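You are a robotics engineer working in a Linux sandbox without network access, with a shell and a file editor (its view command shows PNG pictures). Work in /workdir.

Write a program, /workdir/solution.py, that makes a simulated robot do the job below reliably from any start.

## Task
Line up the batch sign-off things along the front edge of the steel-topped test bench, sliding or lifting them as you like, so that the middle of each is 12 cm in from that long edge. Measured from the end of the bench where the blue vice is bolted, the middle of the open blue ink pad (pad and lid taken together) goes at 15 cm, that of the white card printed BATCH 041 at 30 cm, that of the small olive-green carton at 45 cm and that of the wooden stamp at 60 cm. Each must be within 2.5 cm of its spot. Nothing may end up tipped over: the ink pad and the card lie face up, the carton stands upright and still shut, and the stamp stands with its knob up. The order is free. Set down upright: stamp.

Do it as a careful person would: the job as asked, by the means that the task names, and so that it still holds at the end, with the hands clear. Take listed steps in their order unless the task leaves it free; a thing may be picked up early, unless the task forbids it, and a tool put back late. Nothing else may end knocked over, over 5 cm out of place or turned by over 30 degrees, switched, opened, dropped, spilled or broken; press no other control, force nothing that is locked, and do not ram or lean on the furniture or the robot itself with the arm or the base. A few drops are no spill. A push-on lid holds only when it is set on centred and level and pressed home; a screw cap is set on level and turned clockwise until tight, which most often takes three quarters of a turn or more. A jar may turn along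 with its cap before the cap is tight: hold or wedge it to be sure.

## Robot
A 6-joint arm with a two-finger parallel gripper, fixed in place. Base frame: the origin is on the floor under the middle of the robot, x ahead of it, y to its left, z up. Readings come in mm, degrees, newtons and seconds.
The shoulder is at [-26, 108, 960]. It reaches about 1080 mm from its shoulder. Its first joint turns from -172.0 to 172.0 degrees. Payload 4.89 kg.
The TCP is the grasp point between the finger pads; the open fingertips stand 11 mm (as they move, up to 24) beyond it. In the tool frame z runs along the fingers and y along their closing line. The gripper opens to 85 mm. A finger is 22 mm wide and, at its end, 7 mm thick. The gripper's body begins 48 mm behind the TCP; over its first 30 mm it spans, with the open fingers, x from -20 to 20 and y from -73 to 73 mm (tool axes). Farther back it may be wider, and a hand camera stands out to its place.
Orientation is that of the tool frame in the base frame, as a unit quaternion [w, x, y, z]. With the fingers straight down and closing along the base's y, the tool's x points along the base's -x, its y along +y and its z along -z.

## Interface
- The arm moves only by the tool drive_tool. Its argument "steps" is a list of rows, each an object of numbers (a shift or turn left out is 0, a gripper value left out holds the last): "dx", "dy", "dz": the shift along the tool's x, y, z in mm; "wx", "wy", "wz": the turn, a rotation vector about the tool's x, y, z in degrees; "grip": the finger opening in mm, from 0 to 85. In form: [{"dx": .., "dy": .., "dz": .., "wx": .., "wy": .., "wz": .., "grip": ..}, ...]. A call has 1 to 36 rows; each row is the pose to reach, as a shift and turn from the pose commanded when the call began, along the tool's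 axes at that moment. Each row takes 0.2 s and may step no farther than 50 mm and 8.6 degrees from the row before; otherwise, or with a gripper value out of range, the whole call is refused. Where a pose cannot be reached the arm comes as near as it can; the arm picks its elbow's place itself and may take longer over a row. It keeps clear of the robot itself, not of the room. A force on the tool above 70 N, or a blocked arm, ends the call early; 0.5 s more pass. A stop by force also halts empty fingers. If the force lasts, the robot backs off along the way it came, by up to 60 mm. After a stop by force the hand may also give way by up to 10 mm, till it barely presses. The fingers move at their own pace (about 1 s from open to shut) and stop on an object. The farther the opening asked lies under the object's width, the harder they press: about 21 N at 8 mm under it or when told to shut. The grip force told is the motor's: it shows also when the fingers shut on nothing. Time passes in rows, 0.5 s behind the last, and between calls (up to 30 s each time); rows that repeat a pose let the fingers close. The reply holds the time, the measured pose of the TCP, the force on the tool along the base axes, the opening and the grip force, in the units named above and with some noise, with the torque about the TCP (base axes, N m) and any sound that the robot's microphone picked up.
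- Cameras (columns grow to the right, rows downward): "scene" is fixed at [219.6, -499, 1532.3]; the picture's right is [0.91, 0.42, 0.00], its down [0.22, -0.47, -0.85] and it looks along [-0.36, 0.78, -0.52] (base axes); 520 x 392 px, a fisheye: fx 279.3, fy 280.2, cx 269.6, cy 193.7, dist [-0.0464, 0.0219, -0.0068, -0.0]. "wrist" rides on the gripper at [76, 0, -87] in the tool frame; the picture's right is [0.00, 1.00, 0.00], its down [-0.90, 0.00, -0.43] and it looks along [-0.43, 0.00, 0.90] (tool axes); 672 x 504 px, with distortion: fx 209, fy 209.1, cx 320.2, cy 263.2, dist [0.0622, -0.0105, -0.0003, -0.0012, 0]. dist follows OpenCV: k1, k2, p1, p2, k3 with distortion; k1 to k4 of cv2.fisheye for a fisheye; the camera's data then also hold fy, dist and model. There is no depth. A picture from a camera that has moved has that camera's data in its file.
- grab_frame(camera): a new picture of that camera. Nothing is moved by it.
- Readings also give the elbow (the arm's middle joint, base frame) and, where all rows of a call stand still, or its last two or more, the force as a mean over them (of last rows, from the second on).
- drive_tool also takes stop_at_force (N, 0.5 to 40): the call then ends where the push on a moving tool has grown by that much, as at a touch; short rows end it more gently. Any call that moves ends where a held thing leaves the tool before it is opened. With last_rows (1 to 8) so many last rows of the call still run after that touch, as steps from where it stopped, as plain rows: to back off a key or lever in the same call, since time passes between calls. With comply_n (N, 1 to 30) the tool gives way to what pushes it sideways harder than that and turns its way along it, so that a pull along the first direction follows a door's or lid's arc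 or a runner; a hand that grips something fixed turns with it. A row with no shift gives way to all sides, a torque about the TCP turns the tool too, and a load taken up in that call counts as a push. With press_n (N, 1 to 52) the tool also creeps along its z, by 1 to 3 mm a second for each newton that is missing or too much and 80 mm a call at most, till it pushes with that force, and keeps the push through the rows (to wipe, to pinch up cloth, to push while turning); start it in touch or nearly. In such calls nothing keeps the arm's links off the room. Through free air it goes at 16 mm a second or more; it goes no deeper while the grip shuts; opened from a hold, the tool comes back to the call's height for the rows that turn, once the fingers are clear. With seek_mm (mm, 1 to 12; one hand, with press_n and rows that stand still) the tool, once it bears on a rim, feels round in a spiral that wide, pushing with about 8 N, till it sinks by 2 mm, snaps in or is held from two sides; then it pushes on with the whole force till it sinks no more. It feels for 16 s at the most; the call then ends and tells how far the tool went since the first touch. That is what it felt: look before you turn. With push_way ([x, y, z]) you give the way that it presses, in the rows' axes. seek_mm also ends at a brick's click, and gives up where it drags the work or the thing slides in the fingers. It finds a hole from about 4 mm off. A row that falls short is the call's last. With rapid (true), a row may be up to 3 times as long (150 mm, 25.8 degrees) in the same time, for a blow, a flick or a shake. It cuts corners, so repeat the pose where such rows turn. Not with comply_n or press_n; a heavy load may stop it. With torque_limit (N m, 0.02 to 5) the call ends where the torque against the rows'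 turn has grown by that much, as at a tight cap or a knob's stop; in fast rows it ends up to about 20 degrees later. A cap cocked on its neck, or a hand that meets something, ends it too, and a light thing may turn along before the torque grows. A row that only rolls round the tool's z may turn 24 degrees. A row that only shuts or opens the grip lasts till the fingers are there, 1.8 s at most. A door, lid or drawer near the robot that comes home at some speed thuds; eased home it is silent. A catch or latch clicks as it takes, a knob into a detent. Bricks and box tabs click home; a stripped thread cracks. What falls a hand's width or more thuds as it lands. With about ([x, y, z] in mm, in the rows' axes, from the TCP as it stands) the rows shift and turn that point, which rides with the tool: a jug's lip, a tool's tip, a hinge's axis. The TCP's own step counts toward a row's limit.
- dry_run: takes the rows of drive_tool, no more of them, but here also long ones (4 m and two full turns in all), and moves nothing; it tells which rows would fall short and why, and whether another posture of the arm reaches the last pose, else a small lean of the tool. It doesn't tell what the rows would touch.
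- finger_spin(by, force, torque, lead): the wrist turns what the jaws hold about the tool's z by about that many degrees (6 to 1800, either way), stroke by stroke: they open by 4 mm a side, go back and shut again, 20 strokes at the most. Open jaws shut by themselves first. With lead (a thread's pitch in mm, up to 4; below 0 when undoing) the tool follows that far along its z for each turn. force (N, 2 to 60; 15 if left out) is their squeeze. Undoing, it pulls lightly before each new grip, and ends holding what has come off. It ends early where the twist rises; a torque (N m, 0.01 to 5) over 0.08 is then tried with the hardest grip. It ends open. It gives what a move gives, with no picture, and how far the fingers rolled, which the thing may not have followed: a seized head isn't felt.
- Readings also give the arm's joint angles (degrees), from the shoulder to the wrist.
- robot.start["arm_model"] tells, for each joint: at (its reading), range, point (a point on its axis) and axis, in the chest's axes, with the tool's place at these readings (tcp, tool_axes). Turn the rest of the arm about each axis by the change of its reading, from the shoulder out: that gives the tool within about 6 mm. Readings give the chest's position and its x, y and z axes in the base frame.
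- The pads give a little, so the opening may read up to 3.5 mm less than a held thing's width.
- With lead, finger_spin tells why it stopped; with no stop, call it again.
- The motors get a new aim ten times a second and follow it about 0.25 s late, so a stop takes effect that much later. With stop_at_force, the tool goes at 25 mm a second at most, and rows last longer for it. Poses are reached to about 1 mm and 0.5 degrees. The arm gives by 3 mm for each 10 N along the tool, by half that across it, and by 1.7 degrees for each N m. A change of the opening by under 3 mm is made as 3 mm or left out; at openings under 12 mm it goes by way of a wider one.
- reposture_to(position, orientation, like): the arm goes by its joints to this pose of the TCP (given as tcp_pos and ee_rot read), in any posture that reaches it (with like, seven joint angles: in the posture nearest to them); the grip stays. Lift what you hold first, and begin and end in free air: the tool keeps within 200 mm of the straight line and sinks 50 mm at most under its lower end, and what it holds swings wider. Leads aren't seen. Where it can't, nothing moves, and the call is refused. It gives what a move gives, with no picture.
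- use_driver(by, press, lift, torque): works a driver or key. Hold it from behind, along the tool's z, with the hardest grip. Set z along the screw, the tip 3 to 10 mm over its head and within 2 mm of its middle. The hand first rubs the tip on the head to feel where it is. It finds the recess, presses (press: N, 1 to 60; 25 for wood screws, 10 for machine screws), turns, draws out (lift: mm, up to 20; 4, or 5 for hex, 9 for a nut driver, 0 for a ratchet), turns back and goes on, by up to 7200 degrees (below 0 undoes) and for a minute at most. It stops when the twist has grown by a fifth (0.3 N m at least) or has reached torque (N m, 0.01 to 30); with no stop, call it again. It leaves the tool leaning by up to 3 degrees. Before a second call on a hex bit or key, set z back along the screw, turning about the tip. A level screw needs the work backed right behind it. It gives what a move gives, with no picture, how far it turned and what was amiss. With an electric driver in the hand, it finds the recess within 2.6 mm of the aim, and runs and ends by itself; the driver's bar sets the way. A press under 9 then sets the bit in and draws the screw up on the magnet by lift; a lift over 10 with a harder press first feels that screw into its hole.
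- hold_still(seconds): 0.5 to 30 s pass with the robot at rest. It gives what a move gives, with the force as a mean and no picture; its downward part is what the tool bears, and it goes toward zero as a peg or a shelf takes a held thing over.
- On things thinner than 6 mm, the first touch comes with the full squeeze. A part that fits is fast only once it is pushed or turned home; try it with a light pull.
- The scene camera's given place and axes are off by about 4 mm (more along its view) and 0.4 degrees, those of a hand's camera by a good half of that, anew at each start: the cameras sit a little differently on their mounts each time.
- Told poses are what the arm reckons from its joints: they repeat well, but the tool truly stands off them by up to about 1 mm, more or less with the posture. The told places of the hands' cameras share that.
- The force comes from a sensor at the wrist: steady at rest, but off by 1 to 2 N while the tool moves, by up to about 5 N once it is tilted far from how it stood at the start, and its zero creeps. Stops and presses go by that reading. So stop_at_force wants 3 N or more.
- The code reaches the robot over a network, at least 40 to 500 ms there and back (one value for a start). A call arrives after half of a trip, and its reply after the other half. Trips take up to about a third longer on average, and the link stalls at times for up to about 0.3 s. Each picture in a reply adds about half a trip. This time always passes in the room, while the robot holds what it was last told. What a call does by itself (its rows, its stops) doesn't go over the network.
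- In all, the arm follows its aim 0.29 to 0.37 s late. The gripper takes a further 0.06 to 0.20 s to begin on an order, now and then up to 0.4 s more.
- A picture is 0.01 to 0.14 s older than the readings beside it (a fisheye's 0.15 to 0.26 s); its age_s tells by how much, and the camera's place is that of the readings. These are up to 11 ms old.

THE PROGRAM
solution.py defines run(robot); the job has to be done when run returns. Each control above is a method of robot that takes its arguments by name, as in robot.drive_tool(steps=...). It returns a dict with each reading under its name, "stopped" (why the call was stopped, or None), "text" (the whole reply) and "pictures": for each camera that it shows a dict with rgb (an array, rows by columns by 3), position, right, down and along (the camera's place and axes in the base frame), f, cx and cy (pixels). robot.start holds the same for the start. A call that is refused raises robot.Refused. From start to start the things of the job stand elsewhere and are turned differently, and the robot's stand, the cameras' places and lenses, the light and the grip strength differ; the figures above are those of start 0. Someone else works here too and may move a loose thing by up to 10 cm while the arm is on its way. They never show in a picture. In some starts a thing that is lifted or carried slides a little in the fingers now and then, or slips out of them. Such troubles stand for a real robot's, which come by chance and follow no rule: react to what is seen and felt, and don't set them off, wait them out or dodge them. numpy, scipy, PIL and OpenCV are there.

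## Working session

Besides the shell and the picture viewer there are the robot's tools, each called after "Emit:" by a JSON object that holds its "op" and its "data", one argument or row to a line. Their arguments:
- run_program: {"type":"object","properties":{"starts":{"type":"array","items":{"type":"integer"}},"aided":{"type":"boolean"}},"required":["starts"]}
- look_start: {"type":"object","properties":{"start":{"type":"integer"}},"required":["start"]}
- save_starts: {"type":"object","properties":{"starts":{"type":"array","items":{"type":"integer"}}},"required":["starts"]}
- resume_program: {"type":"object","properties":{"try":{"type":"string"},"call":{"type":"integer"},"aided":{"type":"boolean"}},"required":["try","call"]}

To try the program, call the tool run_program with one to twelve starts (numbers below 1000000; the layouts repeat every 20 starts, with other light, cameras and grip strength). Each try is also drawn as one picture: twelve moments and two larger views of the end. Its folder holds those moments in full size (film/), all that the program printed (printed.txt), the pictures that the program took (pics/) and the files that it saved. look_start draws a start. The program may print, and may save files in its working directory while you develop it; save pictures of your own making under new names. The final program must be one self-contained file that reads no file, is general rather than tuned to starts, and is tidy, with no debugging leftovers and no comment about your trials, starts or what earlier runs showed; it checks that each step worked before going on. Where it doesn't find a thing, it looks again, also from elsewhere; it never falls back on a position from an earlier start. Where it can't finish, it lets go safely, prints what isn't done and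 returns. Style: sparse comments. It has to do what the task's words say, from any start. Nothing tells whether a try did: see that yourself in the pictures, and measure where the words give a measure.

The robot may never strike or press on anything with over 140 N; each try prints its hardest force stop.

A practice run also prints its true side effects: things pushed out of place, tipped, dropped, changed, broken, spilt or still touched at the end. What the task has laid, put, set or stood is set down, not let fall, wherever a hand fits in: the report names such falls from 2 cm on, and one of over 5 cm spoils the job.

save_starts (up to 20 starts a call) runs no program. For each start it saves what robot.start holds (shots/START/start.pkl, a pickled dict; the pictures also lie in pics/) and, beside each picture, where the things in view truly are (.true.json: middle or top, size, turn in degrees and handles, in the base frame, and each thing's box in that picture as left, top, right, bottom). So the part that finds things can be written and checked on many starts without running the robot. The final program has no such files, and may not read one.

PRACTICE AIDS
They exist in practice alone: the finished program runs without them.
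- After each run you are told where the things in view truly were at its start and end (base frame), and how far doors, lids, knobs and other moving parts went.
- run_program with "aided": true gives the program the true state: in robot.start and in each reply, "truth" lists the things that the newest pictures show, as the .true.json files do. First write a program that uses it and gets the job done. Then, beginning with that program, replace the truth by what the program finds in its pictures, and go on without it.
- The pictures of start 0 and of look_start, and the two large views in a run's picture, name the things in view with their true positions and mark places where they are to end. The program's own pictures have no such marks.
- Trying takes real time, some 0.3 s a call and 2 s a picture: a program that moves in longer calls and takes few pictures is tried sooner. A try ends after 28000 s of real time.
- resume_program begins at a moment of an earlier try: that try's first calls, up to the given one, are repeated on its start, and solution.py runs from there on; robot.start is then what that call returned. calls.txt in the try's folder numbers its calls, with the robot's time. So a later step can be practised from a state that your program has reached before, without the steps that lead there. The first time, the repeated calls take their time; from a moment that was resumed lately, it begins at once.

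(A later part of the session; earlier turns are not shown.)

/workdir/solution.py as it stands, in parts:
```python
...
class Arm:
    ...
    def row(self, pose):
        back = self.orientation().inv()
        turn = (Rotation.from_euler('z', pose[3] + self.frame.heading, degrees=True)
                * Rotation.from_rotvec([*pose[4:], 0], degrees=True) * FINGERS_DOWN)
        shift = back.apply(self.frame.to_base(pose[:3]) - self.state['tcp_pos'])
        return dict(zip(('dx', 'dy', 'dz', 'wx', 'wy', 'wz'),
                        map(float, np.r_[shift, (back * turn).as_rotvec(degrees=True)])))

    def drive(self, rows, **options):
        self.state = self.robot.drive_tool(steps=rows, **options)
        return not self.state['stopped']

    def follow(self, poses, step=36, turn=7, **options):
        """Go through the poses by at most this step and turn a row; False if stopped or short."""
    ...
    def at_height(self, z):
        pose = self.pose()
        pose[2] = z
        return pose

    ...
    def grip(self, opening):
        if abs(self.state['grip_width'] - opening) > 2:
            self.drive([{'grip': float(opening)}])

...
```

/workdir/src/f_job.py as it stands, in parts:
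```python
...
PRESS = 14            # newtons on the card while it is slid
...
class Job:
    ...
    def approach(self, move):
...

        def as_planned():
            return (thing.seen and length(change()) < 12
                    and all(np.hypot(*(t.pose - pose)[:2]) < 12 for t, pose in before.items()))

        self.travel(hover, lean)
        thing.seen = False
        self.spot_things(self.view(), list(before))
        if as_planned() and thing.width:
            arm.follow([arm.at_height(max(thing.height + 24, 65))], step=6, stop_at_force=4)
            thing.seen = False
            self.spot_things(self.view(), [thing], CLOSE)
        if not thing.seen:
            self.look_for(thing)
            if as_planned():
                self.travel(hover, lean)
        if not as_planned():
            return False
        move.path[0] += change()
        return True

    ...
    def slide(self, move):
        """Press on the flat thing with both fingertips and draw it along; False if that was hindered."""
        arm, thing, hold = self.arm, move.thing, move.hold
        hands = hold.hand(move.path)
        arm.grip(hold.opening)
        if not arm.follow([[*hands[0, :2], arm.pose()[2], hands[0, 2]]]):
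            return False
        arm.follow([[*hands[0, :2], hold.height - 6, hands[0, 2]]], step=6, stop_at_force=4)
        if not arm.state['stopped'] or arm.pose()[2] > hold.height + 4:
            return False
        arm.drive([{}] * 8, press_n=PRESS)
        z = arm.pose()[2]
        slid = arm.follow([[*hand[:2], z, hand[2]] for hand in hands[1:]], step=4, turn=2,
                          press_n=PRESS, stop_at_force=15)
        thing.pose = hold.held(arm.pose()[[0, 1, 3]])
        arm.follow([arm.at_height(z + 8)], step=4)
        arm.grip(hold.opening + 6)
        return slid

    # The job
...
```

```bash
cd /workdir && cat src/e_plan.py; cat debug_tail.py; cat summ.py; cat build.sh dbg.sh
```

```text
STRIP = 296           # depth of the bench's working strip; its equipment stands behind
LIFT = 12             # things are carried low, so that a slip does no harm
VICE = Block('vice with its crank', (45, 130), 130, pose=np.array([110, 385, 0]))
MAP_US, MAP_VS = np.arange(-300, 1500, 2), np.arange(-300, 700, 2)


def distance_map(things):
    """Signed distance to the nearest of these things' footprints."""
    result = np.full((len(MAP_US), len(MAP_VS)), 200, np.float32)
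    for thing in things:
        result = np.minimum(result, thing.distance(MAP_US[:, None], MAP_VS))
    return result.astype(np.float32)


def least(values, points, places, headings):
    """The map's least value under the points of a body; places and headings broadcast."""
    stride = np.array([len(MAP_VS), 1])
    cell = np.rint((places - (MAP_US[0], MAP_VS[0])) / 2).astype(int) @ stride
    turned = posed(points, np.stack(np.broadcast_arrays(0, 0, headings), -1))
    result = np.inf
    for shift in np.moveaxis(np.rint(turned / 2).astype(int) @ stride, -1, 0):
        result = np.minimum(result, values.take(cell + shift, mode='clip'))
    return result


def hand_parts(hold, opening, lift):
    """Outlines of the hand's parts in the held thing's frame, each with the height of its underside."""
    z, y = hold.height + lift, opening / 2
    parts = [(np.r_[outline(11, 4, 0, y + 4, 6), outline(11, 4, 0, -y - 4, 6)], z - fingertip(opening) - 3),
             (outline(20, y + 33, step=8), z + 6),
             (np.r_[outline(40, 45, step=12), outline(30, 25, -70, step=12)], z + 62)]
    return [(posed(points, (0, hold.side, hold.turn)), bottom) for points, bottom in parts]


@dataclass
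class Move:
    thing: Thing
    hold: Hold
    path: np.ndarray

    def swept(self):
        """Distance map of the room that this move needs."""
        points = np.concatenate([outline(*self.thing.half)[:, :2]]
                                + [p for p, _ in hand_parts(self.hold, self.hold.opening, 0)[:2]])
        free = np.ones((len(MAP_US), len(MAP_VS)), np.uint8)
        for a, b in zip(self.path, self.path[1:]):
            for pose in between(a, b):
                cells = (posed(points, pose) - (MAP_US[0], MAP_VS[0]))[:, ::-1] / 2
                cv2.fillConvexPoly(free, cv2.convexHull(np.int32(cells)), 0)
        return 2 * cv2.distanceTransform(free, cv2.DIST_L2, 3)


def length(delta):
    return np.linalg.norm(delta * (1, 1, 0.9), axis=-1)


def between(a, b):
    return np.linspace(a, b, int(length(b - a) / 4) + 2)


class Planner:
    """Finds low paths for one thing among the others."""

    def __init__(self, arm, thing, others, margin):
        self.arm, self.thing, self.margin = arm, thing, margin
        self.others = [VICE] + [t for t in others if t is not thing and t.pose is not None]
        self.body = outline(*thing.half, step=6)[:, :2]
        self.lift = LIFT if thing.width else 0
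        self.belly = 0 if margin else self.lift / 2    # only as a last resort does it pass over the card
        self.maps = {}

    def gap(self, parts, places, headings):
        result = np.inf
        for points, bottom in parts:
            taller = tuple(t for t in self.others if t.height > bottom)
            if taller not in self.maps:
                self.maps[taller] = distance_map(taller)
            result = np.minimum(result, least(self.maps[taller], points, places, headings))
        return result

    def open_hand(self, hold, places, headings):
        return self.gap(hand_parts(hold, hold.opening, 0), places, headings)

    def room(self, hold, places, headings):
        """Room to the other things and to the back of the strip while the thing is moved."""
        parts = [(self.body, self.belly)] + hand_parts(hold, self.thing.width or hold.closed, self.lift / 2)
        low = np.concatenate([points for points, _ in parts[:3]])
        depth = posed(low, np.stack(np.broadcast_arrays(0, 0, headings), -1))[..., 1].max(-1)
        return self.gap(parts, places, headings), STRIP - places[..., 1] - depth

    def toll(self, hold, places, headings):
        """Cost per mm of passing these poses; infinite where they are barred."""
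        start = self.thing.pose
        gap, back = self.room(hold, places, headings)
        start_gap, start_back = self.room(hold, start[:2], start[2])
        away = np.linalg.norm(places - start[:2], axis=-1)
        ease = np.maximum(away - 15, 0) / 4 - 2.5
        hand = hold.hand(np.stack(np.broadcast_arrays(places[..., 0], places[..., 1], headings), -1))
        rim = places.min(-1)
        free = ((gap >= np.minimum(self.margin, start_gap + ease)) & (back >= np.minimum(0, start_back + ease))
                & (rim >= np.minimum(45, start[:2].min() + ease)) & self.arm.can_turn_to(self.unwound(hand))
                & (self.arm.polar(hand)[0] <= max(self.arm.reach(hold.height + LIFT),
                                                  self.arm.polar(hold.hand(start))[0] + 2)))
        cost = 1 + 30 * ramp(gap, 30, 0) ** 2 + 30 * ramp(back, 25, -10) ** 2 + 6 * ramp(rim, 100, 20) ** 2
        return np.where(free, cost, np.inf)

    def unwound(self, hand):
        return hand + (0, 0, self.winding)

    def holds(self):
        """The holds that the open hand has room for, best first."""
        start, ranked = self.thing.pose, []
        for order, hold in enumerate(self.thing.holds):
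            hand = hold.hand(start)
            swing = abs(wrap(hand[2] - self.arm.polar(hand)[1] + 10))
            gap = self.open_hand(hold, start[:2], start[2])
            back = self.room(hold, start[:2], start[2])[1]
            if gap >= self.margin and swing < 155:
                merit = min(gap, 20) + min(back, 5) - order // 2 * 3 - swing / 40 - 8 * self.thing.missed.count(hold)
                ranked.append((merit, order, hold))
        return [hold for _, _, hold in sorted(ranked, reverse=True)]

    def plan(self, keep_out=None):
        """A move to the thing's spot, or, given a map of room to keep out of, to any place clear of it."""
        start = self.thing.pose
        if not self.thing.width and self.gap([(self.body, 0)], start[:2], start[2]) < -6:
            return None
        for hold in self.holds()[:3]:
            path = self.search(hold, keep_out)
            if path is not None:
                return Move(self.thing, hold, path)
        return None

    def search(self, hold, keep_out):
        start = self.thing.pose
        hand = hold.hand(start)
        middle = self.arm.polar(hand)[1] - 10
        self.winding = middle + wrap(hand[2] - middle) - hand[2]
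        ticks = [np.arange(-int(start[0] // 10), int(max(950 - start[0], 60) // 10)),
                 np.arange(-int(start[1] // 10), int(max(STRIP - start[1], 20) // 10)), np.arange(-12, 13)]
        nodes = np.stack(np.meshgrid(*ticks, indexing='ij'), -1) * (10, 10, 15) + start
        places, headings = nodes[:, :, :1, :2], nodes[:1, :1, :, 2]
        toll = self.toll(hold, places, headings)
        nodes = nodes.reshape(-1, 3)
        cost, before = dijkstra(lattice(toll), directed=False, return_predecessors=True,
                                indices=length(nodes - start).argmin())

        def fits(places, headings):
            return np.minimum(self.gap([(self.body, 0)], places, headings), self.open_hand(hold, places, headings))

        if keep_out is None:
            ends = [np.r_[self.thing.spot, h] for h in 90 * (np.round(start[2] / 90) + np.arange(-2, 3))]
            ends = [end for end in ends if abs(end[2] - start[2]) <= 180 and fits(end[:2], end[2]) >= self.margin]
            near = [length(nodes - end).argmin() for end in ends]
            total = [cost[n] + 20 * abs(wrap(end[2] - self.thing.square, 180)) for n, end in zip(near, ends)]
        else:
            spare = np.minimum(fits(places, headings), least(keep_out, self.body, places, headings)).ravel()
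            corners = posed(np.array(list(product(*[(-h, h) for h in self.thing.half]))), nodes)
            safe = (spare >= self.margin + 6) & (corners.min((1, 2)) > 10)
            near = np.flatnonzero(safe & (length(nodes - start) > 15))
            ends, total = nodes[near], cost[near] + 150 * ramp(spare[near], 35, 10)
        if not np.isfinite(total).any():
            return None
        choice = np.argmin(total)
        chain = [near[choice]]
        while before[chain[-1]] >= 0:
            chain.append(before[chain[-1]])
        path = self.straighten(hold, np.r_[nodes[chain[::-1]], [ends[choice]]])
        return path + (0, 0, self.winding)

    def straighten(self, hold, path):
        def price(a, b):
            poses = between(a, b)
            return self.toll(hold, poses[:, :2], poses[:, 2]).mean() * (length(b - a) + 1e-6)

        spent = np.r_[0, np.cumsum([min(price(a, b), 1e3) for a, b in zip(path, path[1:])])]
        kept = [0]
        while kept[-1] < len(path) - 1:
            i = kept[-1]
            j = i + 1
            while j + 1 < len(path) and price(path[i], path[j + 1]) <= 1.03 * (spent[j + 1] - spent[i]) + 3:
                j += 1
            kept.append(j)
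        return path[kept]


def lattice(toll):
    """The graph of neighbouring grid poses."""
    index = np.arange(toll.size).reshape(toll.shape)
    edges = []
    for move in product((-1, 0, 1), repeat=3):
        if move > (0, 0, 0):
            a, b = (tuple(slice(max(0, s * m), n + min(0, s * m)) for m, n in zip(move, toll.shape))
                    for s in (-1, 1))
            weight = (toll[a] + toll[b]) / 2 * length(np.multiply(move, (10, 10, 15)))
            open_ = np.isfinite(weight)
            edges.append((weight[open_], index[a][open_], index[b][open_]))
    weight, rows, cols = map(np.concatenate, zip(*edges))
    return sparse.csr_matrix((weight, (rows, cols)), shape=(toll.size, toll.size))


def make_way(arm, thing, things, margin):
    """A move that takes another thing out of this one's way."""
    others = [t for t in things if t is not thing and t.pose is not None]
    for count in range(1, len(others) + 1):
        for group in combinations(others, count):
            wanted = Planner(arm, thing, [t for t in others if t not in group], margin).plan()
            if wanted is None:
                continue
            keep_out = wanted.swept()
            for other in group:
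                body = patch(*other.half, step=6)
                if other.seen and least(keep_out, body, other.pose[:2], other.pose[2]) < margin + 4:
                    move = Planner(arm, other, things, margin).plan(keep_out)
                    if move:
                        return move
    return None




# ---- development only ----
import time as _time, pickle as _pickle
_run = run
def run(robot):
    out = open('dbg.txt', 'w')
    out2 = open('states.txt', 'w')
    T = {}
    names = {'ink pad': ('ink pad', 180), 'batch card': ('batch card', 90), 'carton': ('small carton', 90), 'stamp': ('rubber stamp', 0)}
    S = {'t': 0, 'n': 0, 'job': None}
    pics = []
    def log(*a): print('%3d %6.1f' % (S['n'], S['t']), *a, file=out, flush=True)
    def true_frame():
        if 'front of the test bench' in T:
            return Frame(np.r_[np.array(T['front of the test bench']['top'][:2]) + [191 - 884, 615 - 106], 820.], -45)
    def tpose(n):
        f = true_frame()
        if f is None or names[n][0] not in T: return None
        t = T[names[n][0]]
        return np.r_[f.from_base(t['centre'])[:2], wrap(t['yaw'] + names[n][1] + 45), t['tilt'], t['foot_top_z'][0] - 820]
    class Proxy:
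        start = robot.start; Refused = robot.Refused
        def __getattr__(self, k):
            def call(**kw):
                r = getattr(robot, k)(**kw)
                S['n'] += 1; S['t'] = r.get('t', S['t'])
                old = {n: tpose(n) for n in names}
                T.update({t['name']: t for t in r.get('truth', [])})
                if k != 'grab_frame' and true_frame():
                    print(S['n'], S['t'], len(kw.get('steps', [])), true_frame().from_base(r['tcp_pos']).round(1), r['wrist_force'], r['grip_width'], r['gripper_force'], (r.get('stopped') or '')[:40], [l[:150] for l in r['text'].split('\n') if 'short' in l], file=out2, flush=True)
                if r.get('stopped'): log('    stop:', r['stopped'][:45], r['tcp_pos'], r['wrist_force'], r['grip_width'])
                if 'text' in r and any(w in r['text'] for w in ('sound', 'thud', 'click')): log('    SOUND', [l for l in r['text'].split('\n') if any(w in l for w in ('sound', 'thud', 'click'))])
                for n in names:
                    p = tpose(n)
                    if p is not None and old[n] is not None and np.abs(p - old[n]).max() > 2.5: log('  TRUE', n, old[n].round(), '->', p.round())
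                if k == 'grab_frame':
                    j = S['job']
                    pics.append((S['n'], {n: tpose(n) for n in names}, [t['name'] for t in r.get('truth', [])], {a: b for a, b in r['pictures']['wrist'].items() if a != 'rgb'}, cv2.imencode('.png', r['pictures']['wrist']['rgb'])[1], j.arm.frame.origin, j.arm.frame.heading, j.sideways, j.rise, j.tint))
                return r
            return call
    T.update({t['name']: t for t in robot.start.get('truth', [])})
    def hook(cls, name, after=None, before=None):
        f = getattr(cls, name)
        def g(self, *a, **k):
            if before: before(self, *a)
            t0 = _time.process_time()
            r = f(self, *a, **k)
            if after: after(self, r, _time.process_time() - t0, *a)
            return r
        setattr(cls, name, g)
    def bench(j, r, dt):
        f = true_frame()
        if f: log('bench err', f.from_base(j.arm.frame.origin).round(1), round(j.arm.frame.heading + 45, 2), 'side %.1f rise %.1f' % (j.sideways, j.rise))
    def err(j, t):
        p = tpose(t.name)
        if t.pose is None: return t.name + ' none'
        s = '%s%s %s' % (t.name, '' if t.seen else ' UNSEEN', t.pose.round().astype(int))
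        if p is not None:
            e = true_frame().from_base(j.bench.to_base([*t.pose[:2], 0]))[:2] - p[:2]
            s += ' e(%.0f,%.0f,%.0f)' % (*e, wrap(t.pose[2] - p[2], t.period))
        return s
    hook(Job, '__init__', lambda j, *a: S.update(job=j))
    hook(Job, 'find_bench', bench); hook(Job, 'feel_height', bench)
    hook(Job, 'survey', lambda j, r, dt: log('survey', ' | '.join(err(j, t) for t in j.things)))
    hook(Job, 'choose', lambda j, r, dt, *a: log('choose %.1fs' % dt, r[0] and (r[0].thing.name, r[0].hold.turn, r[0].hold.opening, r[0].path.round().astype(int).tolist()), r[1] and 'PARK for ' + r[1].name))
    hook(Job, 'approach', lambda j, r, dt, m: log('approach', bool(r), err(j, m.thing)))
    hook(Job, 'take', lambda j, r, dt, *a: log('take', r, j.arm.pose().round(1)[2], j.arm.state['grip_width'], j.arm.state['gripper_force'], j.arm.state['wrist_force']))
    hook(Job, 'set_down', lambda j, r, dt, fl: log('set_down dz %.1f' % (j.arm.pose()[2] - fl), j.arm.state['grip_width']))
    try:
        _run(Proxy())
    finally:
        fin = {n: tpose(n) for n in names}
        log('FINAL', ' | '.join('%s %.0f tilt %.0f' % (t.name, np.hypot(*(fin[t.name][:2] - t.spot)), fin[t.name][3]) for t in S['job'].things if fin[t.name] is not None), 'pics', len(pics), 'cpu %.0f' % _time.process_time())
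        _pickle.dump(pics, open('pics.pkl', 'wb'))
import sys, glob, re
for d in sorted(glob.glob(sys.argv[1]), key=lambda s:int(s.split('start')[-1])):
    L=open(d+'/dbg.txt').read().split('\n')
    ch=[re.search(r"\('(\w+)",l).group(1)[:4]+('*' if 'PARK' in l else '') for l in L if 'choose' in l and "('" in l]
    print(d.split('_')[-1], [l.split('bench err')[1] for l in L if 'bench err' in l][-1:], ' '.join(ch), '|', L[-2].split('FINAL')[-1].replace(' tilt ','/'))
    for l in L:
        big=any(max(abs(float(a)),abs(float(b)))>6 for a,b in re.findall(r'e\((-?\d+),(-?\d+),',l))
        if big or 'UNSEEN' in l or 'False' in l or 'SOUND' in l or ('stop:' in l and 'force on the tool chan' not in l): print('    ',l[:230])
#!/bin/bash
cd /workdir; cat src/[a-z]_*.py > built.py
#!/bin/bash
cd /workdir; ./build.sh; cat built.py debug_tail.py > solution.py
```

```bash
cd /workdir && ls runs | tail -12; d=$(ls -d runs/013_*start37); grep -n "held" $d/states.txt | head; cat $d/dbg.txt | cut -c1-220 | head -70
```

```text
012_start16
012_start17
012_start18
012_start19
013_start11
013_start21
013_start24
013_start26
013_start27
013_start31
013_start32
013_start37
19:26 66.2 6 [344.9 230.5  22. ] [-0.3, 0.0, 1.0] 56.2 0.6 stopped in row 6: the held thing left th []
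50:66 156.3 6 [300.9 114.9  23.3] [0.0, 0.1, 0.2] 56.6 0.1 stopped in row 6: the held thing left th []
  8   13.6 bench err [ 2.6 -2.6  1.4] 0.01 side -3.7 rise 0.0
 12   28.7     stop: stopped in row 10: the force on the tool chan [346.1, 526.3, 843.3] [-0.4, -0.3, 1.5] 30.4
 13   31.3 bench err [ 2.6 -2.6 -1.4] 0.01 side -3.7 rise -2.7
 18   40.4 survey ink pad [648 151 115] e(0,-1,-0) | batch card [382 154  19] e(-0,-0,-1) | carton [494 218  30] e(2,-0,-0) | stamp [710  23 130] e(-1,-1,-0)
 18   40.4 choose 0.5s ('batch card', 0, 56, [[382, 154, 19], [342, 194, 64], [342, 224, 79], [342, 234, 79]]) PARK for ink pad
 20   44.9 approach True batch card [383 155  20] e(-0,1,-0)
 23   54.1     stop: stopped in row 21: the force on the tool chan [606.2, 416.8, 841.8] [-0.8, -0.2, 1.0] 56.6
 25   64.5   TRUE batch card [385. 152.  20.   0.   0.] -> [348. 231.  77.   0.   0.]
 26   66.2     stop: stopped in row 6: the held thing left the too [632.9, 499.1, 842.0] [-0.3, 0.0, 1.0] 56.2
 35   80.2 survey ink pad [647 152 115] e(-1,-0,-0) | batch card [344 233  77] e(-0,-0,-0) | carton [494 218  29] e(2,-1,-1) | stamp [710  23 130] e(0,-1,-0)
 35   80.2 choose 0.3s ('ink pad', 0, 85, [[647, 152, 115], [507, 92, 100], [377, 92, 85], [150, 120, 90]]) None
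 39   87.7 approach True ink pad [647 152 115] e(-1,-0,-0)
 45   99.3 take True 20.9 76.0 39.1 [-0.1, 0.1, -0.1]
 46  101.3   TRUE ink pad [650. 149. 115.   0.   0.] -> [650. 149. 115.   0.  12.]
 47  106.2   TRUE ink pad [650. 149. 115.   0.  12.] -> [402.  91.  87.   3.   2.]
 48  111.0   TRUE ink pad [402.  91.  87.   3.   2.] -> [154. 117.  90.   0.   2.]
 49  112.5     stop: stopped in row 3: the force on the tool chang [393.1, 579.3, 848.8] [-0.3, -0.4, 0.2] 72.5
 49  112.5 set_down dz 9.3 72.5
 57  126.0 survey ink pad [152 120  89] e(0,-0,-1) | batch card [346 232  77] e(2,-1,-0) | carton [493 218  29] e(0,-1,-1) | stamp [710  23 130] e(-0,-1,-0)
 57  126.0 choose 0.1s ('batch card', 0, 56, [[346, 232, 77], [336, 192, 77], [306, 152, 17], [300, 120, 0]]) None
 59  130.3 approach True batch card [345 233  77] e(1,0,-0)
 62  139.6     stop: stopped in row 21: the force on the tool chan [634.6, 498.0, 842.1] [0.0, -0.3, 1.0] 56.6
 64  148.0   TRUE batch card [347. 231.  77.   0.   0.] -> [328. 173.  52.   0.   0.]
 65  154.0   TRUE batch card [328. 173.  52.   0.   0.] -> [305. 120.   9.   0.   0.]
 66  156.3     stop: stopped in row 6: the held thing left the too [520.0, 448.5, 843.3] [0.0, 0.1, 0.2] 56.6
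 66  156.3   TRUE batch card [305. 120.   9.   0.   0.] -> [304. 115.   9.   0.   0.]
 75  172.9 survey ink pad [150 120  90] e(-1,0,0) | batch card [302 117   8] e(0,-0,-1) | carton [493 218  29] e(0,-1,-1) | stamp [710  23 130] e(-0,-1,0)
 75  172.9 choose 0.1s ('carton', 0, 70, [[493, 218, 29], [450, 120, 0]]) None
 79  179.4 approach True carton [493 219  30] e(1,0,-0)
 83  188.2 take True 65.7 47.2 22.2 [-0.7, 0.0, 2.4]
 84  190.2   TRUE carton [495. 216.  30.   0.   0.] -> [495. 216.  30.   1.  11.]
 85  193.3   TRUE carton [495. 216.  30.   1.  11.] -> [453. 117.   0.   0.  12.]
 86  195.4     stop: stopped in row 7: the force on the tool chang [629.6, 342.7, 884.5] [-0.2, -0.3, 1.2] 47.2
 86  195.4   TRUE carton [453. 117.   0.   0.  12.] -> [453. 117.   0.   0.   0.]
 86  195.4 set_down dz 0.2 47.2
 95  212.9 survey ink pad [152 120  89] e(0,-0,-1) | batch card [301 118   9] e(-1,1,-0) | carton [451 120   0] e(1,0,-0) | stamp [710  23 130] e(-0,-1,-0)
 95  212.9 choose 0.1s ('stamp', 0, 56, [[710, 23, 130], [660, 103, 145], [600, 120, 180]]) None
 99  221.2 approach True stamp [710  23 128] e(0,-1,-2)
103  229.9 take True 63.8 31.2 38.2 [0.0, -0.3, 0.3]
104  231.9   TRUE stamp [712.  21. -50.   0.   0.] -> [712.  22. -50.   0.  12.]
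105  236.3   TRUE stamp [712.  22. -50.   0.  12.] -> [601. 117.   1.   0.  12.]
106  238.5     stop: stopped in row 7: the force on the tool chang [735.5, 237.1, 882.6] [-0.3, 0.0, 0.3] 31.2
106  238.5   TRUE stamp [601. 117.   1.   0.  12.] -> [601. 117.   1.   0.   0.]
106  238.5 set_down dz 0.2 31.2
113  252.4 survey ink pad [152 120  89] e(0,-0,-1) | batch card [300 118   9] e(-2,1,-0) | carton [449 121   0] e(-1,1,-0) | stamp [599 119   0] e(0,-0,-1)
113  252.4 choose 0.0s None None
113  252.4 FINAL ink pad 5 tilt 0 | batch card 7 tilt 0 | carton 4 tilt 0 | stamp 3 tilt 0 pics 28 cpu 8
```

```bash
cd /workdir && python3 summ.py 'runs/013_*' | cut -c1-200
```

```text
start11 [' [ 3.2 -6.5 -0.7] 0.0 side -2.1 rise 0.0'] batc* cart* ink ink batc cart stam |  ink pad 6/0 | batch card 10/0 | carton 7/0 | stamp 5/0 pics 37 cpu 12
      34   88.1     stop: stopped in row 6: the held thing left the too [718.4, 560.1, 842.4] [-0.3, -1.1, 2.7] 56.0
      68  154.0 approach False ink pad [619  99 110] e(-0,-3,-0)
      99  232.5     stop: stopped in row 6: the held thing left the too [589.0, 515.9, 842.7] [0.9, -0.2, 0.9] 56.0
start21 [' [ 4.  -0.7 -1.7] -0.07 side -3.0 rise -0.2'] batc* ink ink ink ink batc cart stam |  ink pad 5/0 | batch card 1/0 | carton 1/0 | stamp 4/0 pics 38 cpu 11
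      28   72.7     stop: stopped in row 5: the held thing left the too [610.8, 504.2, 841.1] [-0.1, -0.4, 0.4] 56.8
      44  100.5 approach False ink pad [667  99 117] e(-0,1,0)
      55  122.7     stop: stopped in row 6: the held thing left the too [700.4, 222.0, 853.1] [0.3, -0.5, 1.5] 63.6
      70  152.1     stop: stopped in row 6: the held thing left the too [704.4, 221.1, 853.3] [-0.5, -0.7, 1.0] 63.1
     106  237.1     stop: stopped in row 6: the held thing left the too [489.2, 485.2, 841.4] [1.1, -0.3, 0.6] 56.1
start24 [' [ 3.6 -1.2 -1.1] -0.09 side 0.8 rise 4.5'] batc* batc* ink ink ink batc cart stam |  ink pad 6/0 | batch card 5/0 | carton 2/0 | stamp 5/0 pics 38 cpu 11
      64  177.1     stop: stopped in row 20: the held thing left the to [363.4, 611.0, 856.4] [-0.3, -0.2, -0.5] 63.2
      79  210.8 approach False ink pad [166 184  74] e(-0,2,0)
     108  287.2     stop: stopped in row 6: the held thing left the too [489.1, 484.2, 846.5] [0.2, -0.1, -0.2] 23.5
start26 [' [ 3.2 -5.4 -0.9] -0.09 side -1.9 rise -4.0'] batc* batc* ink ink ink ink batc cart stam stam |  ink pad 6/0 | batch card 10/0 | carton 7/0 | stamp 8/0 pics 50 cpu 15
      72  182.3     stop: stopped in row 13: the held thing left the to [774.6, 331.6, 852.2] [0.1, 0.0, -0.1] 62.8
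      90  215.0     stop: stopped in row 6: the held thing left the too [773.0, 364.8, 852.4] [0.4, -0.2, 0.0] 62.8
     110  253.8     stop: stopped in row 18: the held thing left the to [661.5, 488.0, 852.7] [0.5, -0.5, 0.5] 62.8
     188  440.1     stop: stopped in row 15: the held thing left the to [811.3, 213.2, 894.5] [0.4, -0.4, -0.1] 22.0
start27 [' [ 4.3 -3.6 -1.3] -0.02 side -1.2 rise 2.8'] batc* ink batc cart stam |  ink pad 7/0 | batch card 7/0 | carton 5/0 | stamp 6/0 pics 28 cpu 9
      68  166.1     stop: stopped in row 5: the held thing left the too [521.5, 517.4, 842.5] [0.3, 0.3, 1.1] 55.7
start31 [' [ 3.8 -2.2 -1.3] -0.05 side -1.3 rise 0.3'] batc* cart* ink ink batc cart stam |  ink pad 4/0 | batch card 5/0 | carton 5/0 | stamp 4/0 pics 36 cpu 12
      31   86.9     stop: stopped in row 5: the held thing left the too [728.5, 553.3, 842.1] [-0.7, 0.7, 2.6] 55.4
      65  160.2 approach False ink pad [724 147 111] e(1,0,-0)
      96  246.1     stop: stopped in row 6: the held thing left the too [592.8, 518.1, 842.4] [0.2, -0.2, 0.7] 56.4
start32 [' [ 4.3 -4.1 -1.1] -0.01 side -0.5 rise 2.3'] batc* ink batc cart stam |  ink pad 6/0 | batch card 6/0 | carton 8/0 | stamp 5/0 pics 28 cpu 8
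      67  149.8     stop: stopped in row 6: the held thing left the too [522.7, 446.3, 842.9] [0.2, 0.4, 0.4] 56.4
start37 [' [ 2.6 -2.6 -1.4] 0.01 side -3.7 rise -2.7'] batc* ink batc cart stam |  ink pad 5/0 | batch card 7/0 | carton 4/0 | stamp 3/0 pics 28 cpu 8
      26   66.2     stop: stopped in row 6: the held thing left the too [632.9, 499.1, 842.0] [-0.3, 0.0, 1.0] 56.2
      66  156.3     stop: stopped in row 6: the held thing left the too [520.0, 448.5, 843.3] [0.0, 0.1, 0.2] 56.6
```

```bash
cd /workdir && sed -n 15,22p runs/013_start37/states.txt; sed -n 44,53p runs/013_start37/states.txt; grep -n "choose" runs/013_start24/dbg.txt runs/013_start26/dbg.txt | cut -c1-260
```

```text
22 48.5 4 [384.5 152.9 128.7] [-0.1, -0.4, 0.1] 56.6 0.1  []
23 54.1 22 [384.2 153.4  21.8] [-0.8, -0.2, 1.0] 56.6 0.4 stopped in row 21: the force on the tool []
24 56.5 8 [384.7 153.8  21.2] [-1.8, -0.6, 13.8] 57.3 4.0  []
25 64.5 36 [345.1 230.7  20.9] [-2.4, -2.8, 13.4] 57.7 3.5  []
26 66.2 6 [344.9 230.5  22. ] [-0.3, 0.0, 1.0] 56.2 0.6 stopped in row 6: the held thing left th []
27 67.6 1 [344.9 230.5  22. ] [-0.4, -0.1, 0.5] 62.0 0.1  []
28 70.2 9 [344.7 230.4 128.3] [0.0, -0.2, -0.6] 62.0 0.1  []
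29 72.3 6 [345.5 286.2 198.5] [0.1, 0.2, -0.2] 62.0 0.1  []
60 132.3 1 [347.5 228.4 128.6] [-0.4, -0.4, 0.1] 56.6 0.1  []
61 133.9 4 [347.  230.4 128.4] [-0.2, -0.5, 0.1] 56.6 0.1  []
62 139.6 22 [346.9 230.9  22.1] [0.0, -0.3, 1.0] 56.6 0.0 stopped in row 21: the force on the tool []
63 142.0 8 [347.1 231.2  21.2] [-2.3, -0.9, 13.6] 57.3 3.3  []
64 148.0 26 [325.7 172.4  20.9] [3.8, 0.5, 13.7] 57.7 3.7  []
65 154.0 26 [301.5 117.8  20.8] [2.2, 2.8, 13.6] 57.7 4.0  []
66 156.3 6 [300.9 114.9  23.3] [0.0, 0.1, 0.2] 56.6 0.1 stopped in row 6: the held thing left th []
67 157.7 1 [300.9 115.   23.4] [-0.1, 0.1, 0.1] 62.4 0.0  []
68 160.3 9 [300.7 114.9 128.5] [-0.5, -0.3, -0.2] 62.4 0.1  []
69 164.3 16 [301.3 174.3 198.7] [-0.4, -0.5, -0.1] 62.4 0.0  []
runs/013_start24/dbg.txt:5: 20   51.4 choose 0.5s ('batch card', 0, 56, [[354, 163, 20], [364, 213, 80], [374, 233, 80]]) PARK for ink pad
runs/013_start24/dbg.txt:11: 35   90.9 choose 0.6s ('batch card', 180, 56, [[359, 181, 38], [359, 201, -52], [369, 241, -97]]) PARK for ink pad
runs/013_start24/dbg.txt:18: 51  142.0 choose 0.3s ('ink pad', 0, 85, [[687, 148, 115], [577, 78, 115], [497, 48, 100], [387, 58, 70], [207, 108, 70], [150, 120, 90]]) None
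runs/013_start24/dbg.txt:26: 72  193.2 choose 0.1s ('ink pad', 0, 85, [[198, 110, 73], [150, 120, 90]]) None
runs/013_start24/dbg.txt:29: 79  210.8 choose 0.1s ('ink pad', 0, 85, [[166, 184, 74], [166, 174, 89], [150, 120, 90]]) None
runs/013_start24/dbg.txt:38:100  257.5 choose 0.1s ('batch card', 180, 24, [[361, 233, -22], [361, 203, -22], [300, 120, 0]]) None
runs/013_start24/dbg.txt:44:117  306.8 choose 0.1s ('carton', 0, 70, [[507, 173, 30], [450, 120, 0]]) None
runs/013_start24/dbg.txt:53:135  348.6 choose 0.1s ('stamp', 0, 56, [[833, 98, 130], [600, 120, 180]]) None
runs/013_start24/dbg.txt:62:153  392.4 choose 0.0s None None
runs/013_start26/dbg.txt:5: 22   49.8 choose 0.7s ('batch card', 0, 56, [[371, 138, 20], [431, 188, 95], [761, 228, 95], [831, 188, 20]]) PARK for ink pad
runs/013_start26/dbg.txt:14: 40   95.4 choose 0.7s ('batch card', 0, 24, [[423, 223, 70], [443, 223, 85], [773, 223, 85], [813, 193, 40], [823, 193, 25]]) PARK for ink pad
runs/013_start26/dbg.txt:22: 60  158.4 choose 0.3s ('ink pad', 0, 85, [[659, 73, 115], [679, 83, 115], [689, 103, 100], [639, 163, 70], [579, 193, 70], [529, 203, 85], [269, 203, 100], [229, 173, 100], [150, 120, 90]]) None
runs/013_start26/dbg.txt:29: 78  191.9 choose 0.3s ('ink pad', 0, 85, [[660, 143, 79], [610, 183, 64], [500, 213, 94], [150, 120, 90]]) None
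runs/013_start26/dbg.txt:36: 98  228.2 choose 0.3s ('ink pad', 0, 85, [[650, 151, 75], [630, 171, 60], [530, 211, 90], [180, 151, 90], [150, 120, 90]]) None
runs/013_start26/dbg.txt:43:118  266.7 choose 0.2s ('ink pad', 0, 85, [[497, 205, 89], [267, 185, 89], [217, 165, 89], [150, 120, 90]]) None
runs/013_start26/dbg.txt:52:139  312.5 choose 0.3s ('batch card', 0, 24, [[823, 198, 48], [413, 198, 78], [300, 120, 0]]) None
runs/013_start26/dbg.txt:61:159  379.5 choose 0.1s ('carton', 0, 70, [[502, 76, 30], [450, 120, 0]]) None
runs/013_start26/dbg.txt:70:177  416.0 choose 0.2s ('stamp', 180, 56, [[866, 23, -230], [816, 103, -215], [600, 120, -180]]) None
runs/013_start26/dbg.txt:77:195  453.6 choose 0.2s ('stamp', 180, 56, [[770, 103, -205], [600, 120, -180]]) None
runs/013_start26/dbg.txt:86:213  493.8 choose 0.0s None None
```

```bash
cd /workdir && sed -n 1,17p runs/013_start24/dbg.txt | cut -c1-240; sed -n 12,24p runs/013_start24/states.txt; echo; sed -n 1,22p runs/013_start26/dbg.txt | cut -c1-240; sed -n 14,40p runs/013_start26/states.txt; sed -n 52,60p runs/013_start26/dbg.txt | cut -c1-240
```

```text
  8   16.2 bench err [ 3.6 -1.2 -5.6] -0.09 side 0.8 rise 0.0
 14   38.2     stop: stopped in row 9: the force on the tool chang [312.5, 561.7, 843.6] [-0.5, 0.1, 0.8] 30.5
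 15   41.0 bench err [ 3.6 -1.2 -1.1] -0.09 side 0.8 rise 4.5
 20   51.4 survey ink pad [686 148 115] e(-1,0,0) | batch card [354 163  20] e(1,1,0) | carton [509 174  30] e(4,2,-0) | stamp [831  98 129] e(-1,0,-1)
 20   51.4 choose 0.5s ('batch card', 0, 56, [[354, 163, 20], [364, 213, 80], [374, 233, 80]]) PARK for ink pad
 22   56.7 approach True batch card [354 163  20] e(2,1,0)
 25   67.3     stop: stopped in row 22: the force on the tool chan [558.0, 476.2, 842.0] [0.1, 0.2, 0.7] 56.5
 27   74.6     stop: stopped in row 15: the force on the tool chan [575.6, 487.6, 842.6] [0.9, 0.3, 5.5] 52.8
 27   74.6   TRUE batch card [357. 161.  20.   0.   0.] -> [363. 177.  38.   0.   0.]
 35   90.9 survey ink pad [687 148 115] e(-0,1,-0) | batch card [359 181  38] e(0,1,0) | carton [509 174  30] e(3,1,-0) | stamp [832  98 129] e(-0,0,-1)
 35   90.9 choose 0.6s ('batch card', 180, 56, [[359, 181, 38], [359, 201, -52], [369, 241, -97]]) PARK for ink pad
 37   97.9 approach True batch card [357 178  38] e(-2,-1,-0)
 40  108.9     stop: stopped in row 21: the force on the tool chan [570.8, 483.7, 842.1] [-0.1, 0.2, 1.1] 56.5
 42  119.9   TRUE batch card [362. 178.  38.   0.   0.] -> [357. 193.  12.   0.   0.]
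 43  126.4     stop: stopped in row 28: the force on the tool chan [613.1, 514.6, 842.1] [-0.8, -0.6, 3.8] 55.2
 43  126.4   TRUE batch card [357. 193.  12.   0.   0.] -> [362. 226. -21.   0.   0.]
 51  142.0 survey ink pad [687 148 115] e(-0,1,0) | batch card [358 230 340] e(0,1,1) | carton [508 174  30] e(2,1,-0) | stamp [831  98 132] e(-1,1,2)
17 46.6 1 [354.  216.7 199.7] [0.1, -0.2, -0.2] 85.2 0.0  []
19 51.4 13 [692.4 202.2 199. ] [-0.3, 0.4, -0.4] 85.2 0.2  []
21 56.7 13 [356.7 163.1 129.6] [0.4, 0.2, 0.0] 85.2 0.0  []
23 59.5 1 [356.9 163.  129.5] [0.5, 0.0, -0.2] 56.5 0.0  []
24 61.4 4 [358.  161.3 129.8] [0.1, -0.2, -0.5] 56.5 0.1  []
25 67.3 23 [357.7 161.4  22. ] [0.1, 0.2, 0.7] 56.5 0.2 stopped in row 22: the force on the tool []
26 70.7 8 [358.2 161.9  23.1] [-0.8, -0.5, 21.7] 48.8 7.7  []
27 74.6 20 [362.  181.9  22.6] [0.9, 0.3, 5.5] 52.8 0.6 stopped in row 15: the force on the tool []
28 76.9 6 [362.  181.9  28.2] [-0.4, 0.2, -0.4] 55.5 0.0  []
29 78.5 1 [362.  181.9  28.2] [-0.4, -0.1, -0.5] 61.5 0.2  []
30 81.3 9 [361.8 181.3 128.2] [0.2, -0.1, -0.6] 61.5 0.0  []
31 84.4 10 [362.  238.7 199.2] [-0.4, -0.7, -0.6] 61.5 0.0  []
32 86.1 1 [362.1 238.6 199.3] [-0.5, -0.6, -1.0] 85.2 0.1  []

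  8   15.0 bench err [ 3.2 -5.4  3.1] -0.09 side -1.9 rise 0.0
 14   35.2     stop: stopped in row 10: the force on the tool chan [344.8, 595.3, 843.8] [0.1, -0.4, 1.4] 30.4
 15   37.8 bench err [ 3.2 -5.4 -0.9] -0.09 side -1.9 rise -4.0
 22   49.8 survey ink pad [660  73 115] e(-1,-4,-0) | batch card [371 138  20] e(-1,-3,-0) | carton [503  76  30] e(1,-3,-0) | stamp [866  23 130] e(-1,-4,-0)
 22   49.8 choose 0.7s ('batch card', 0, 56, [[371, 138, 20], [431, 188, 95], [761, 228, 95], [831, 188, 20]]) PARK for ink pad
 24   55.1 approach True batch card [370 141  20] e(-2,-0,0)
 27   64.6     stop: stopped in row 22: the force on the tool chan [585.5, 481.9, 841.7] [-0.1, -0.5, 1.7] 56.4
 27   64.6   TRUE batch card [375. 135.  20.   0.   0.] -> [373. 209.  20.   0.   0.]
 29   74.5   TRUE batch card [373. 208.  20.   0.   0.] -> [386. 215.  58.   0.   0.]
 30   78.5     stop: stopped in row 17: the force on the tool chan [694.1, 446.2, 832.5] [2.6, -3.2, 8.3] 61.2
 30   78.5   TRUE batch card [386. 215.  58.   0.   0.] -> [429. 220.  69.   8.  -2.]
 31   80.8   TRUE batch card [429. 220.  69.   8.  -2.] -> [428. 220.  69.   0.   0.]
 40   95.4 survey ink pad [661  72 115] e(1,-4,0) | batch card [423 223  70] e(-1,-3,1) | carton [502  76  30] e(-0,-3,-0) | stamp [866  23 130] e(-1,-4,-0)
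 40   95.4 choose 0.7s ('batch card', 0, 24, [[423, 223, 70], [443, 223, 85], [773, 223, 85], [813, 193, 40], [823, 193, 25]]) PARK for ink pad
 42  100.7 approach True batch card [424 224  69] e(-1,-2,0)
 45  110.2     stop: stopped in row 21: the force on the tool chan [682.2, 503.2, 846.1] [0.0, -0.2, 1.1] 23.6
 47  119.7   TRUE batch card [428. 220.  69.   0.   0.] -> [532. 219.  79.   0.   0.]
 48  126.8   TRUE batch card [532. 219.  79.   0.   0.] -> [657. 218.  79.   0.   0.]
 49  133.8   TRUE batch card [657. 218.  79.   0.   0.] -> [777. 216.  78.   0.   0.]
 50  140.9   TRUE batch card [777. 216.  78.   0.   0.] -> [824. 195.  48.   0.   0.]
 60  158.4 survey ink pad [659  73 115] e(-1,-3,-0) | batch card [821 199  48] e(0,-2,0) | carton [502  76  30] e(-0,-3,-0) | stamp [866  22 130] e(-0,-4,0)
 60  158.4 choose 0.3s ('ink pad', 0, 85, [[659, 73, 115], [679, 83, 115], [689, 103, 100], [639, 163, 70], [579, 193, 70], [529, 203, 85], [269, 203, 100], [229, 173, 100], [150, 120, 90]]) None
21 49.8 9 [868.8  73.  198.5] [-0.3, 0.2, 0.4] 85.2 0.0  []
23 55.1 17 [374.6 131.3 130.9] [0.0, -0.5, 0.6] 85.2 0.1  []
25 57.3 1 [374.5 131.4 130.9] [0.2, -0.6, 0.6] 56.4 0.1  []
26 58.9 4 [373.2 135.1 131.3] [0.3, -0.4, 0.5] 56.4 0.0  []
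27 64.6 23 [373.8 134.6  21.7] [-0.1, -0.5, 1.7] 56.4 0.6 stopped in row 22: the force on the tool []
28 67.1 8 [373.4 136.5  20. ] [-1.0, 2.7, 14.2] 57.6 3.9  []
29 74.5 33 [425.8 173.8  14.2] [-2.8, 1.1, 13.7] 60.4 5.4  []
30 78.5 32 [475.8 186.2  12.5] [2.6, -3.2, 8.3] 61.2 2.7 stopped in row 17: the force on the tool []
31 80.8 7 [473.5 186.6  25. ] [-0.1, -0.1, -0.2] 56.4 0.1  []
32 82.0 1 [473.5 186.6  24.9] [0.1, -0.1, -0.1] 62.4 0.1  []
33 84.6 9 [473.5 186.1 128.8] [0.2, -0.3, -0.3] 62.4 0.0  []
34 86.6 6 [475.7 241.6 199.5] [-0.5, -0.2, 0.0] 62.4 0.0  []
35 88.3 1 [475.7 241.7 199.5] [-0.4, -0.3, -0.1] 85.2 0.0  []
37 91.1 7 [505.6 125.4 198.7] [0.1, 0.4, 0.5] 85.2 0.1  []
39 95.4 14 [870.2  73.  197.6] [0.2, -0.2, 0.3] 85.2 0.0  []
41 100.7 17 [426.4 218.1 131.4] [0.4, -0.7, 0.1] 85.2 0.2  []
43 103.1 1 [426.6 218.1 131. ] [0.6, -0.6, 0.1] 23.6 0.1  []
44 104.8 4 [426.7 218.1 130.9] [0.1, -0.3, 0.1] 23.6 0.1  []
45 110.2 22 [427.1 218.1  26.1] [0.0, -0.2, 1.1] 23.6 0.0 stopped in row 21: the force on the tool []
46 112.7 8 [427.3 218.3  25.8] [-0.8, -0.1, 13.1] 24.0 0.5  []
47 119.7 31 [533.9 217.5  25.5] [-2.8, 2.9, 14.2] 24.4 1.8  []
48 126.8 31 [658.9 216.9  25.7] [-2.7, 3.6, 14.1] 24.4 1.7  []
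49 133.8 31 [779.3 213.9  25.9] [-1.3, 3.7, 13.2] 24.4 1.2  []
50 140.9 31 [827.5 186.3  25.6] [-2.3, 2.3, 13.4] 24.0 0.2  []
51 142.9 6 [827.7 185.8  26.3] [0.1, 0.6, 2.8] 24.0 0.5  []
52 144.2 1 [827.7 185.6  25.9] [0.0, -0.2, 2.1] 30.0 0.2  []
53 146.2 9 [826.8 183.5 102.6] [0.4, -0.2, -0.1] 30.0 0.2  ['out of reach, approached as far as the arm can: row 6 (row 6: joint 3 at its end (1 is at the shoulder); short by 9.0 mm and 0.0 degrees)']
139  312.5 choose 0.3s ('batch card', 0, 24, [[823, 198, 48], [413, 198, 78], [300, 120, 0]]) None
141  315.9 approach True batch card [819 199  48] e(-1,-2,0)
144  325.6     stop: stopped in row 21: the force on the tool chan [943.7, 204.9, 846.2] [0.2, -0.6, 1.2] 23.6
146  336.1   TRUE batch card [825. 196.  48.   0.   0.] -> [687. 197.  59.   0.   0.]
147  344.2   TRUE batch card [687. 197.  59.   0.   0.] -> [542. 197.  69.   0.   0.]
148  352.3   TRUE batch card [542. 197.  69.   0.   0.] -> [402. 187.  69.   0.   0.]
149  360.3   TRUE batch card [402. 187.  69.   0.   0.] -> [308. 116.   2.   0.   0.]
150  362.4   TRUE batch card [308. 116.   2.   0.   0.] -> [307. 113.   2.   0.   0.]
159  379.5 survey ink pad [147 118  90] e(-2,-2,-0) | batch card [303 116   2] e(-1,-3,0) | carton [502  76  30] e(-0,-3,0) | stamp [866  23 130] e(-1,-4,0)
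```

```bash
cd /workdir && for f in runs/01[23]_*/states.txt; do awk -v f=$f '$3==8' $f | grep -E "\[-?[0-9.]+, -?[0-9.]+, [0-9]{2}\.[0-9]\]" | sed "s|^|$(dirname $f | cut -d/ -f2) |" ; done | cut -c1-120
```

```text
012_start10 51 127.6 8 [354.6 189.6  21.5] [-0.1, -0.5, 13.6] 57.7 3.0  []
012_start11 31 73.9 8 [374.6  94.4  21.9] [-0.8, -1.3, 13.9] 56.8 3.8  []
012_start12 25 65.4 8 [388.4 117.   21.4] [-0.1, -0.5, 12.8] 57.1 3.0  []
012_start12 65 164.3 8 [377.4 214.9  21.5] [-1.7, -1.4, 14.3] 56.7 3.8  []
012_start13 53 141.8 8 [334.7 210.5  21.2] [-2.4, -0.1, 14.4] 57.2 3.6  []
012_start14 51 119.4 8 [336.5 228.9  21.2] [-1.0, -0.9, 14.2] 57.6 4.2  []
012_start15 52 119.2 8 [334.4 246.9  21.1] [-0.1, -1.9, 13.6] 57.1 3.5  []
012_start16 28 62.6 8 [332.6 178.8  21.4] [-0.1, -1.1, 15.0] 57.2 3.5  []
012_start16 72 155.2 8 [371.8 227.7  21.5] [-2.2, -1.7, 14.6] 57.6 4.3  []
012_start17 23 52.8 8 [384.4 152.2  21.5] [-2.2, -0.5, 14.0] 57.1 3.1  []
012_start17 63 138.9 8 [347.2 233.1  21.5] [-1.9, -0.4, 14.0] 57.1 3.7  []
012_start18 55 121.7 8 [320.  242.7  21.2] [-1.9, -1.1, 14.7] 57.4 4.0  []
012_start19 52 131.7 8 [325.  189.8  20.9] [-0.4, -1.9, 12.9] 56.8 3.1  []
013_start11 31 73.8 8 [373.6  94.5  21.9] [-2.4, -1.7, 14.0] 56.8 4.0  []
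013_start11 96 218.9 8 [360.8 232.3  21.9] [-2.5, -1.6, 14.4] 56.8 3.7  []
013_start21 26 64.4 8 [386.4 179.3  20.3] [-2.5, -1.6, 13.1] 57.6 4.2  []
013_start21 104 227.3 8 [374.9 218.8  20.5] [-1.7, -1.2, 14.1] 57.2 3.2  []
013_start24 26 70.7 8 [358.2 161.9  23.1] [-0.8, -0.5, 21.7] 48.8 7.7  []
013_start24 41 111.5 8 [361.3 176.4  21.9] [-0.8, -0.7, 14.2] 55.2 5.1  []
013_start24 106 276.9 8 [360.2 228.5  26. ] [-2.3, -2.0, 15.5] 21.5 4.0  []
013_start26 28 67.1 8 [373.4 136.5  20. ] [-1.0, 2.7, 14.2] 57.6 3.9  []
013_start26 46 112.7 8 [427.3 218.3  25.8] [-0.8, -0.1, 13.1] 24.0 0.5  []
013_start26 145 328.1 8 [822.9 192.2  25.7] [-1.1, -0.6, 14.5] 24.0 0.8  []
013_start27 26 65.4 8 [366.1 130.2  21.1] [-0.5, -0.4, 14.0] 57.6 3.9  []
013_start27 65 154.4 8 [376.2 220.8  20.7] [-2.9, -0.6, 13.6] 57.9 3.7  []
013_start31 28 72.0 8 [373.8  99.   21.5] [-0.7, -1.3, 14.4] 57.1 3.8  []
013_start31 93 231.8 8 [375.3 236.2  21.5] [-2.3, -0.7, 13.9] 57.8 3.2  []
013_start32 26 57.6 8 [387.6 114.5  21.2] [-1.3, 0.3, 13.1] 57.6 2.8  []
013_start32 65 140.4 8 [377.9 213.   21.1] [-2.4, -0.4, 13.4] 57.6 3.5  []
013_start37 24 56.5 8 [384.7 153.8  21.2] [-1.8, -0.6, 13.8] 57.3 4.0  []
013_start37 63 142.0 8 [347.1 231.2  21.2] [-2.3, -0.9, 13.6] 57.3 3.3  []
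```

```bash
cd /workdir && python3 - <<'E'
p='src/f_job.py'
s=open(p).read()
s=s.replace("""        if as_planned() and thing.width:
""","""        if as_planned():
""")
s=s.replace("""        arm.drive([{}] * 8, press_n=PRESS)
""","""        # The fingers spread a little as they press, which keeps the card taut.
        arm.drive([{'grip': hold.opening + 3}] * 8, press_n=PRESS)
""")
s=s.replace("""        arm.follow([arm.at_height(z + 8)], step=4)
        arm.grip(hold.opening + 6)
        return slid
""","""        arm.drive([arm.row(arm.at_height(z + up)) | {'grip': hold.opening + 9} for up in range(2, 16, 2)])
        return slid
""")
open(p,'w').write(s)
E
./dbg.sh; python3 -c "import ast;ast.parse(open('solution.py').read())"
```

```text
(no output)
```

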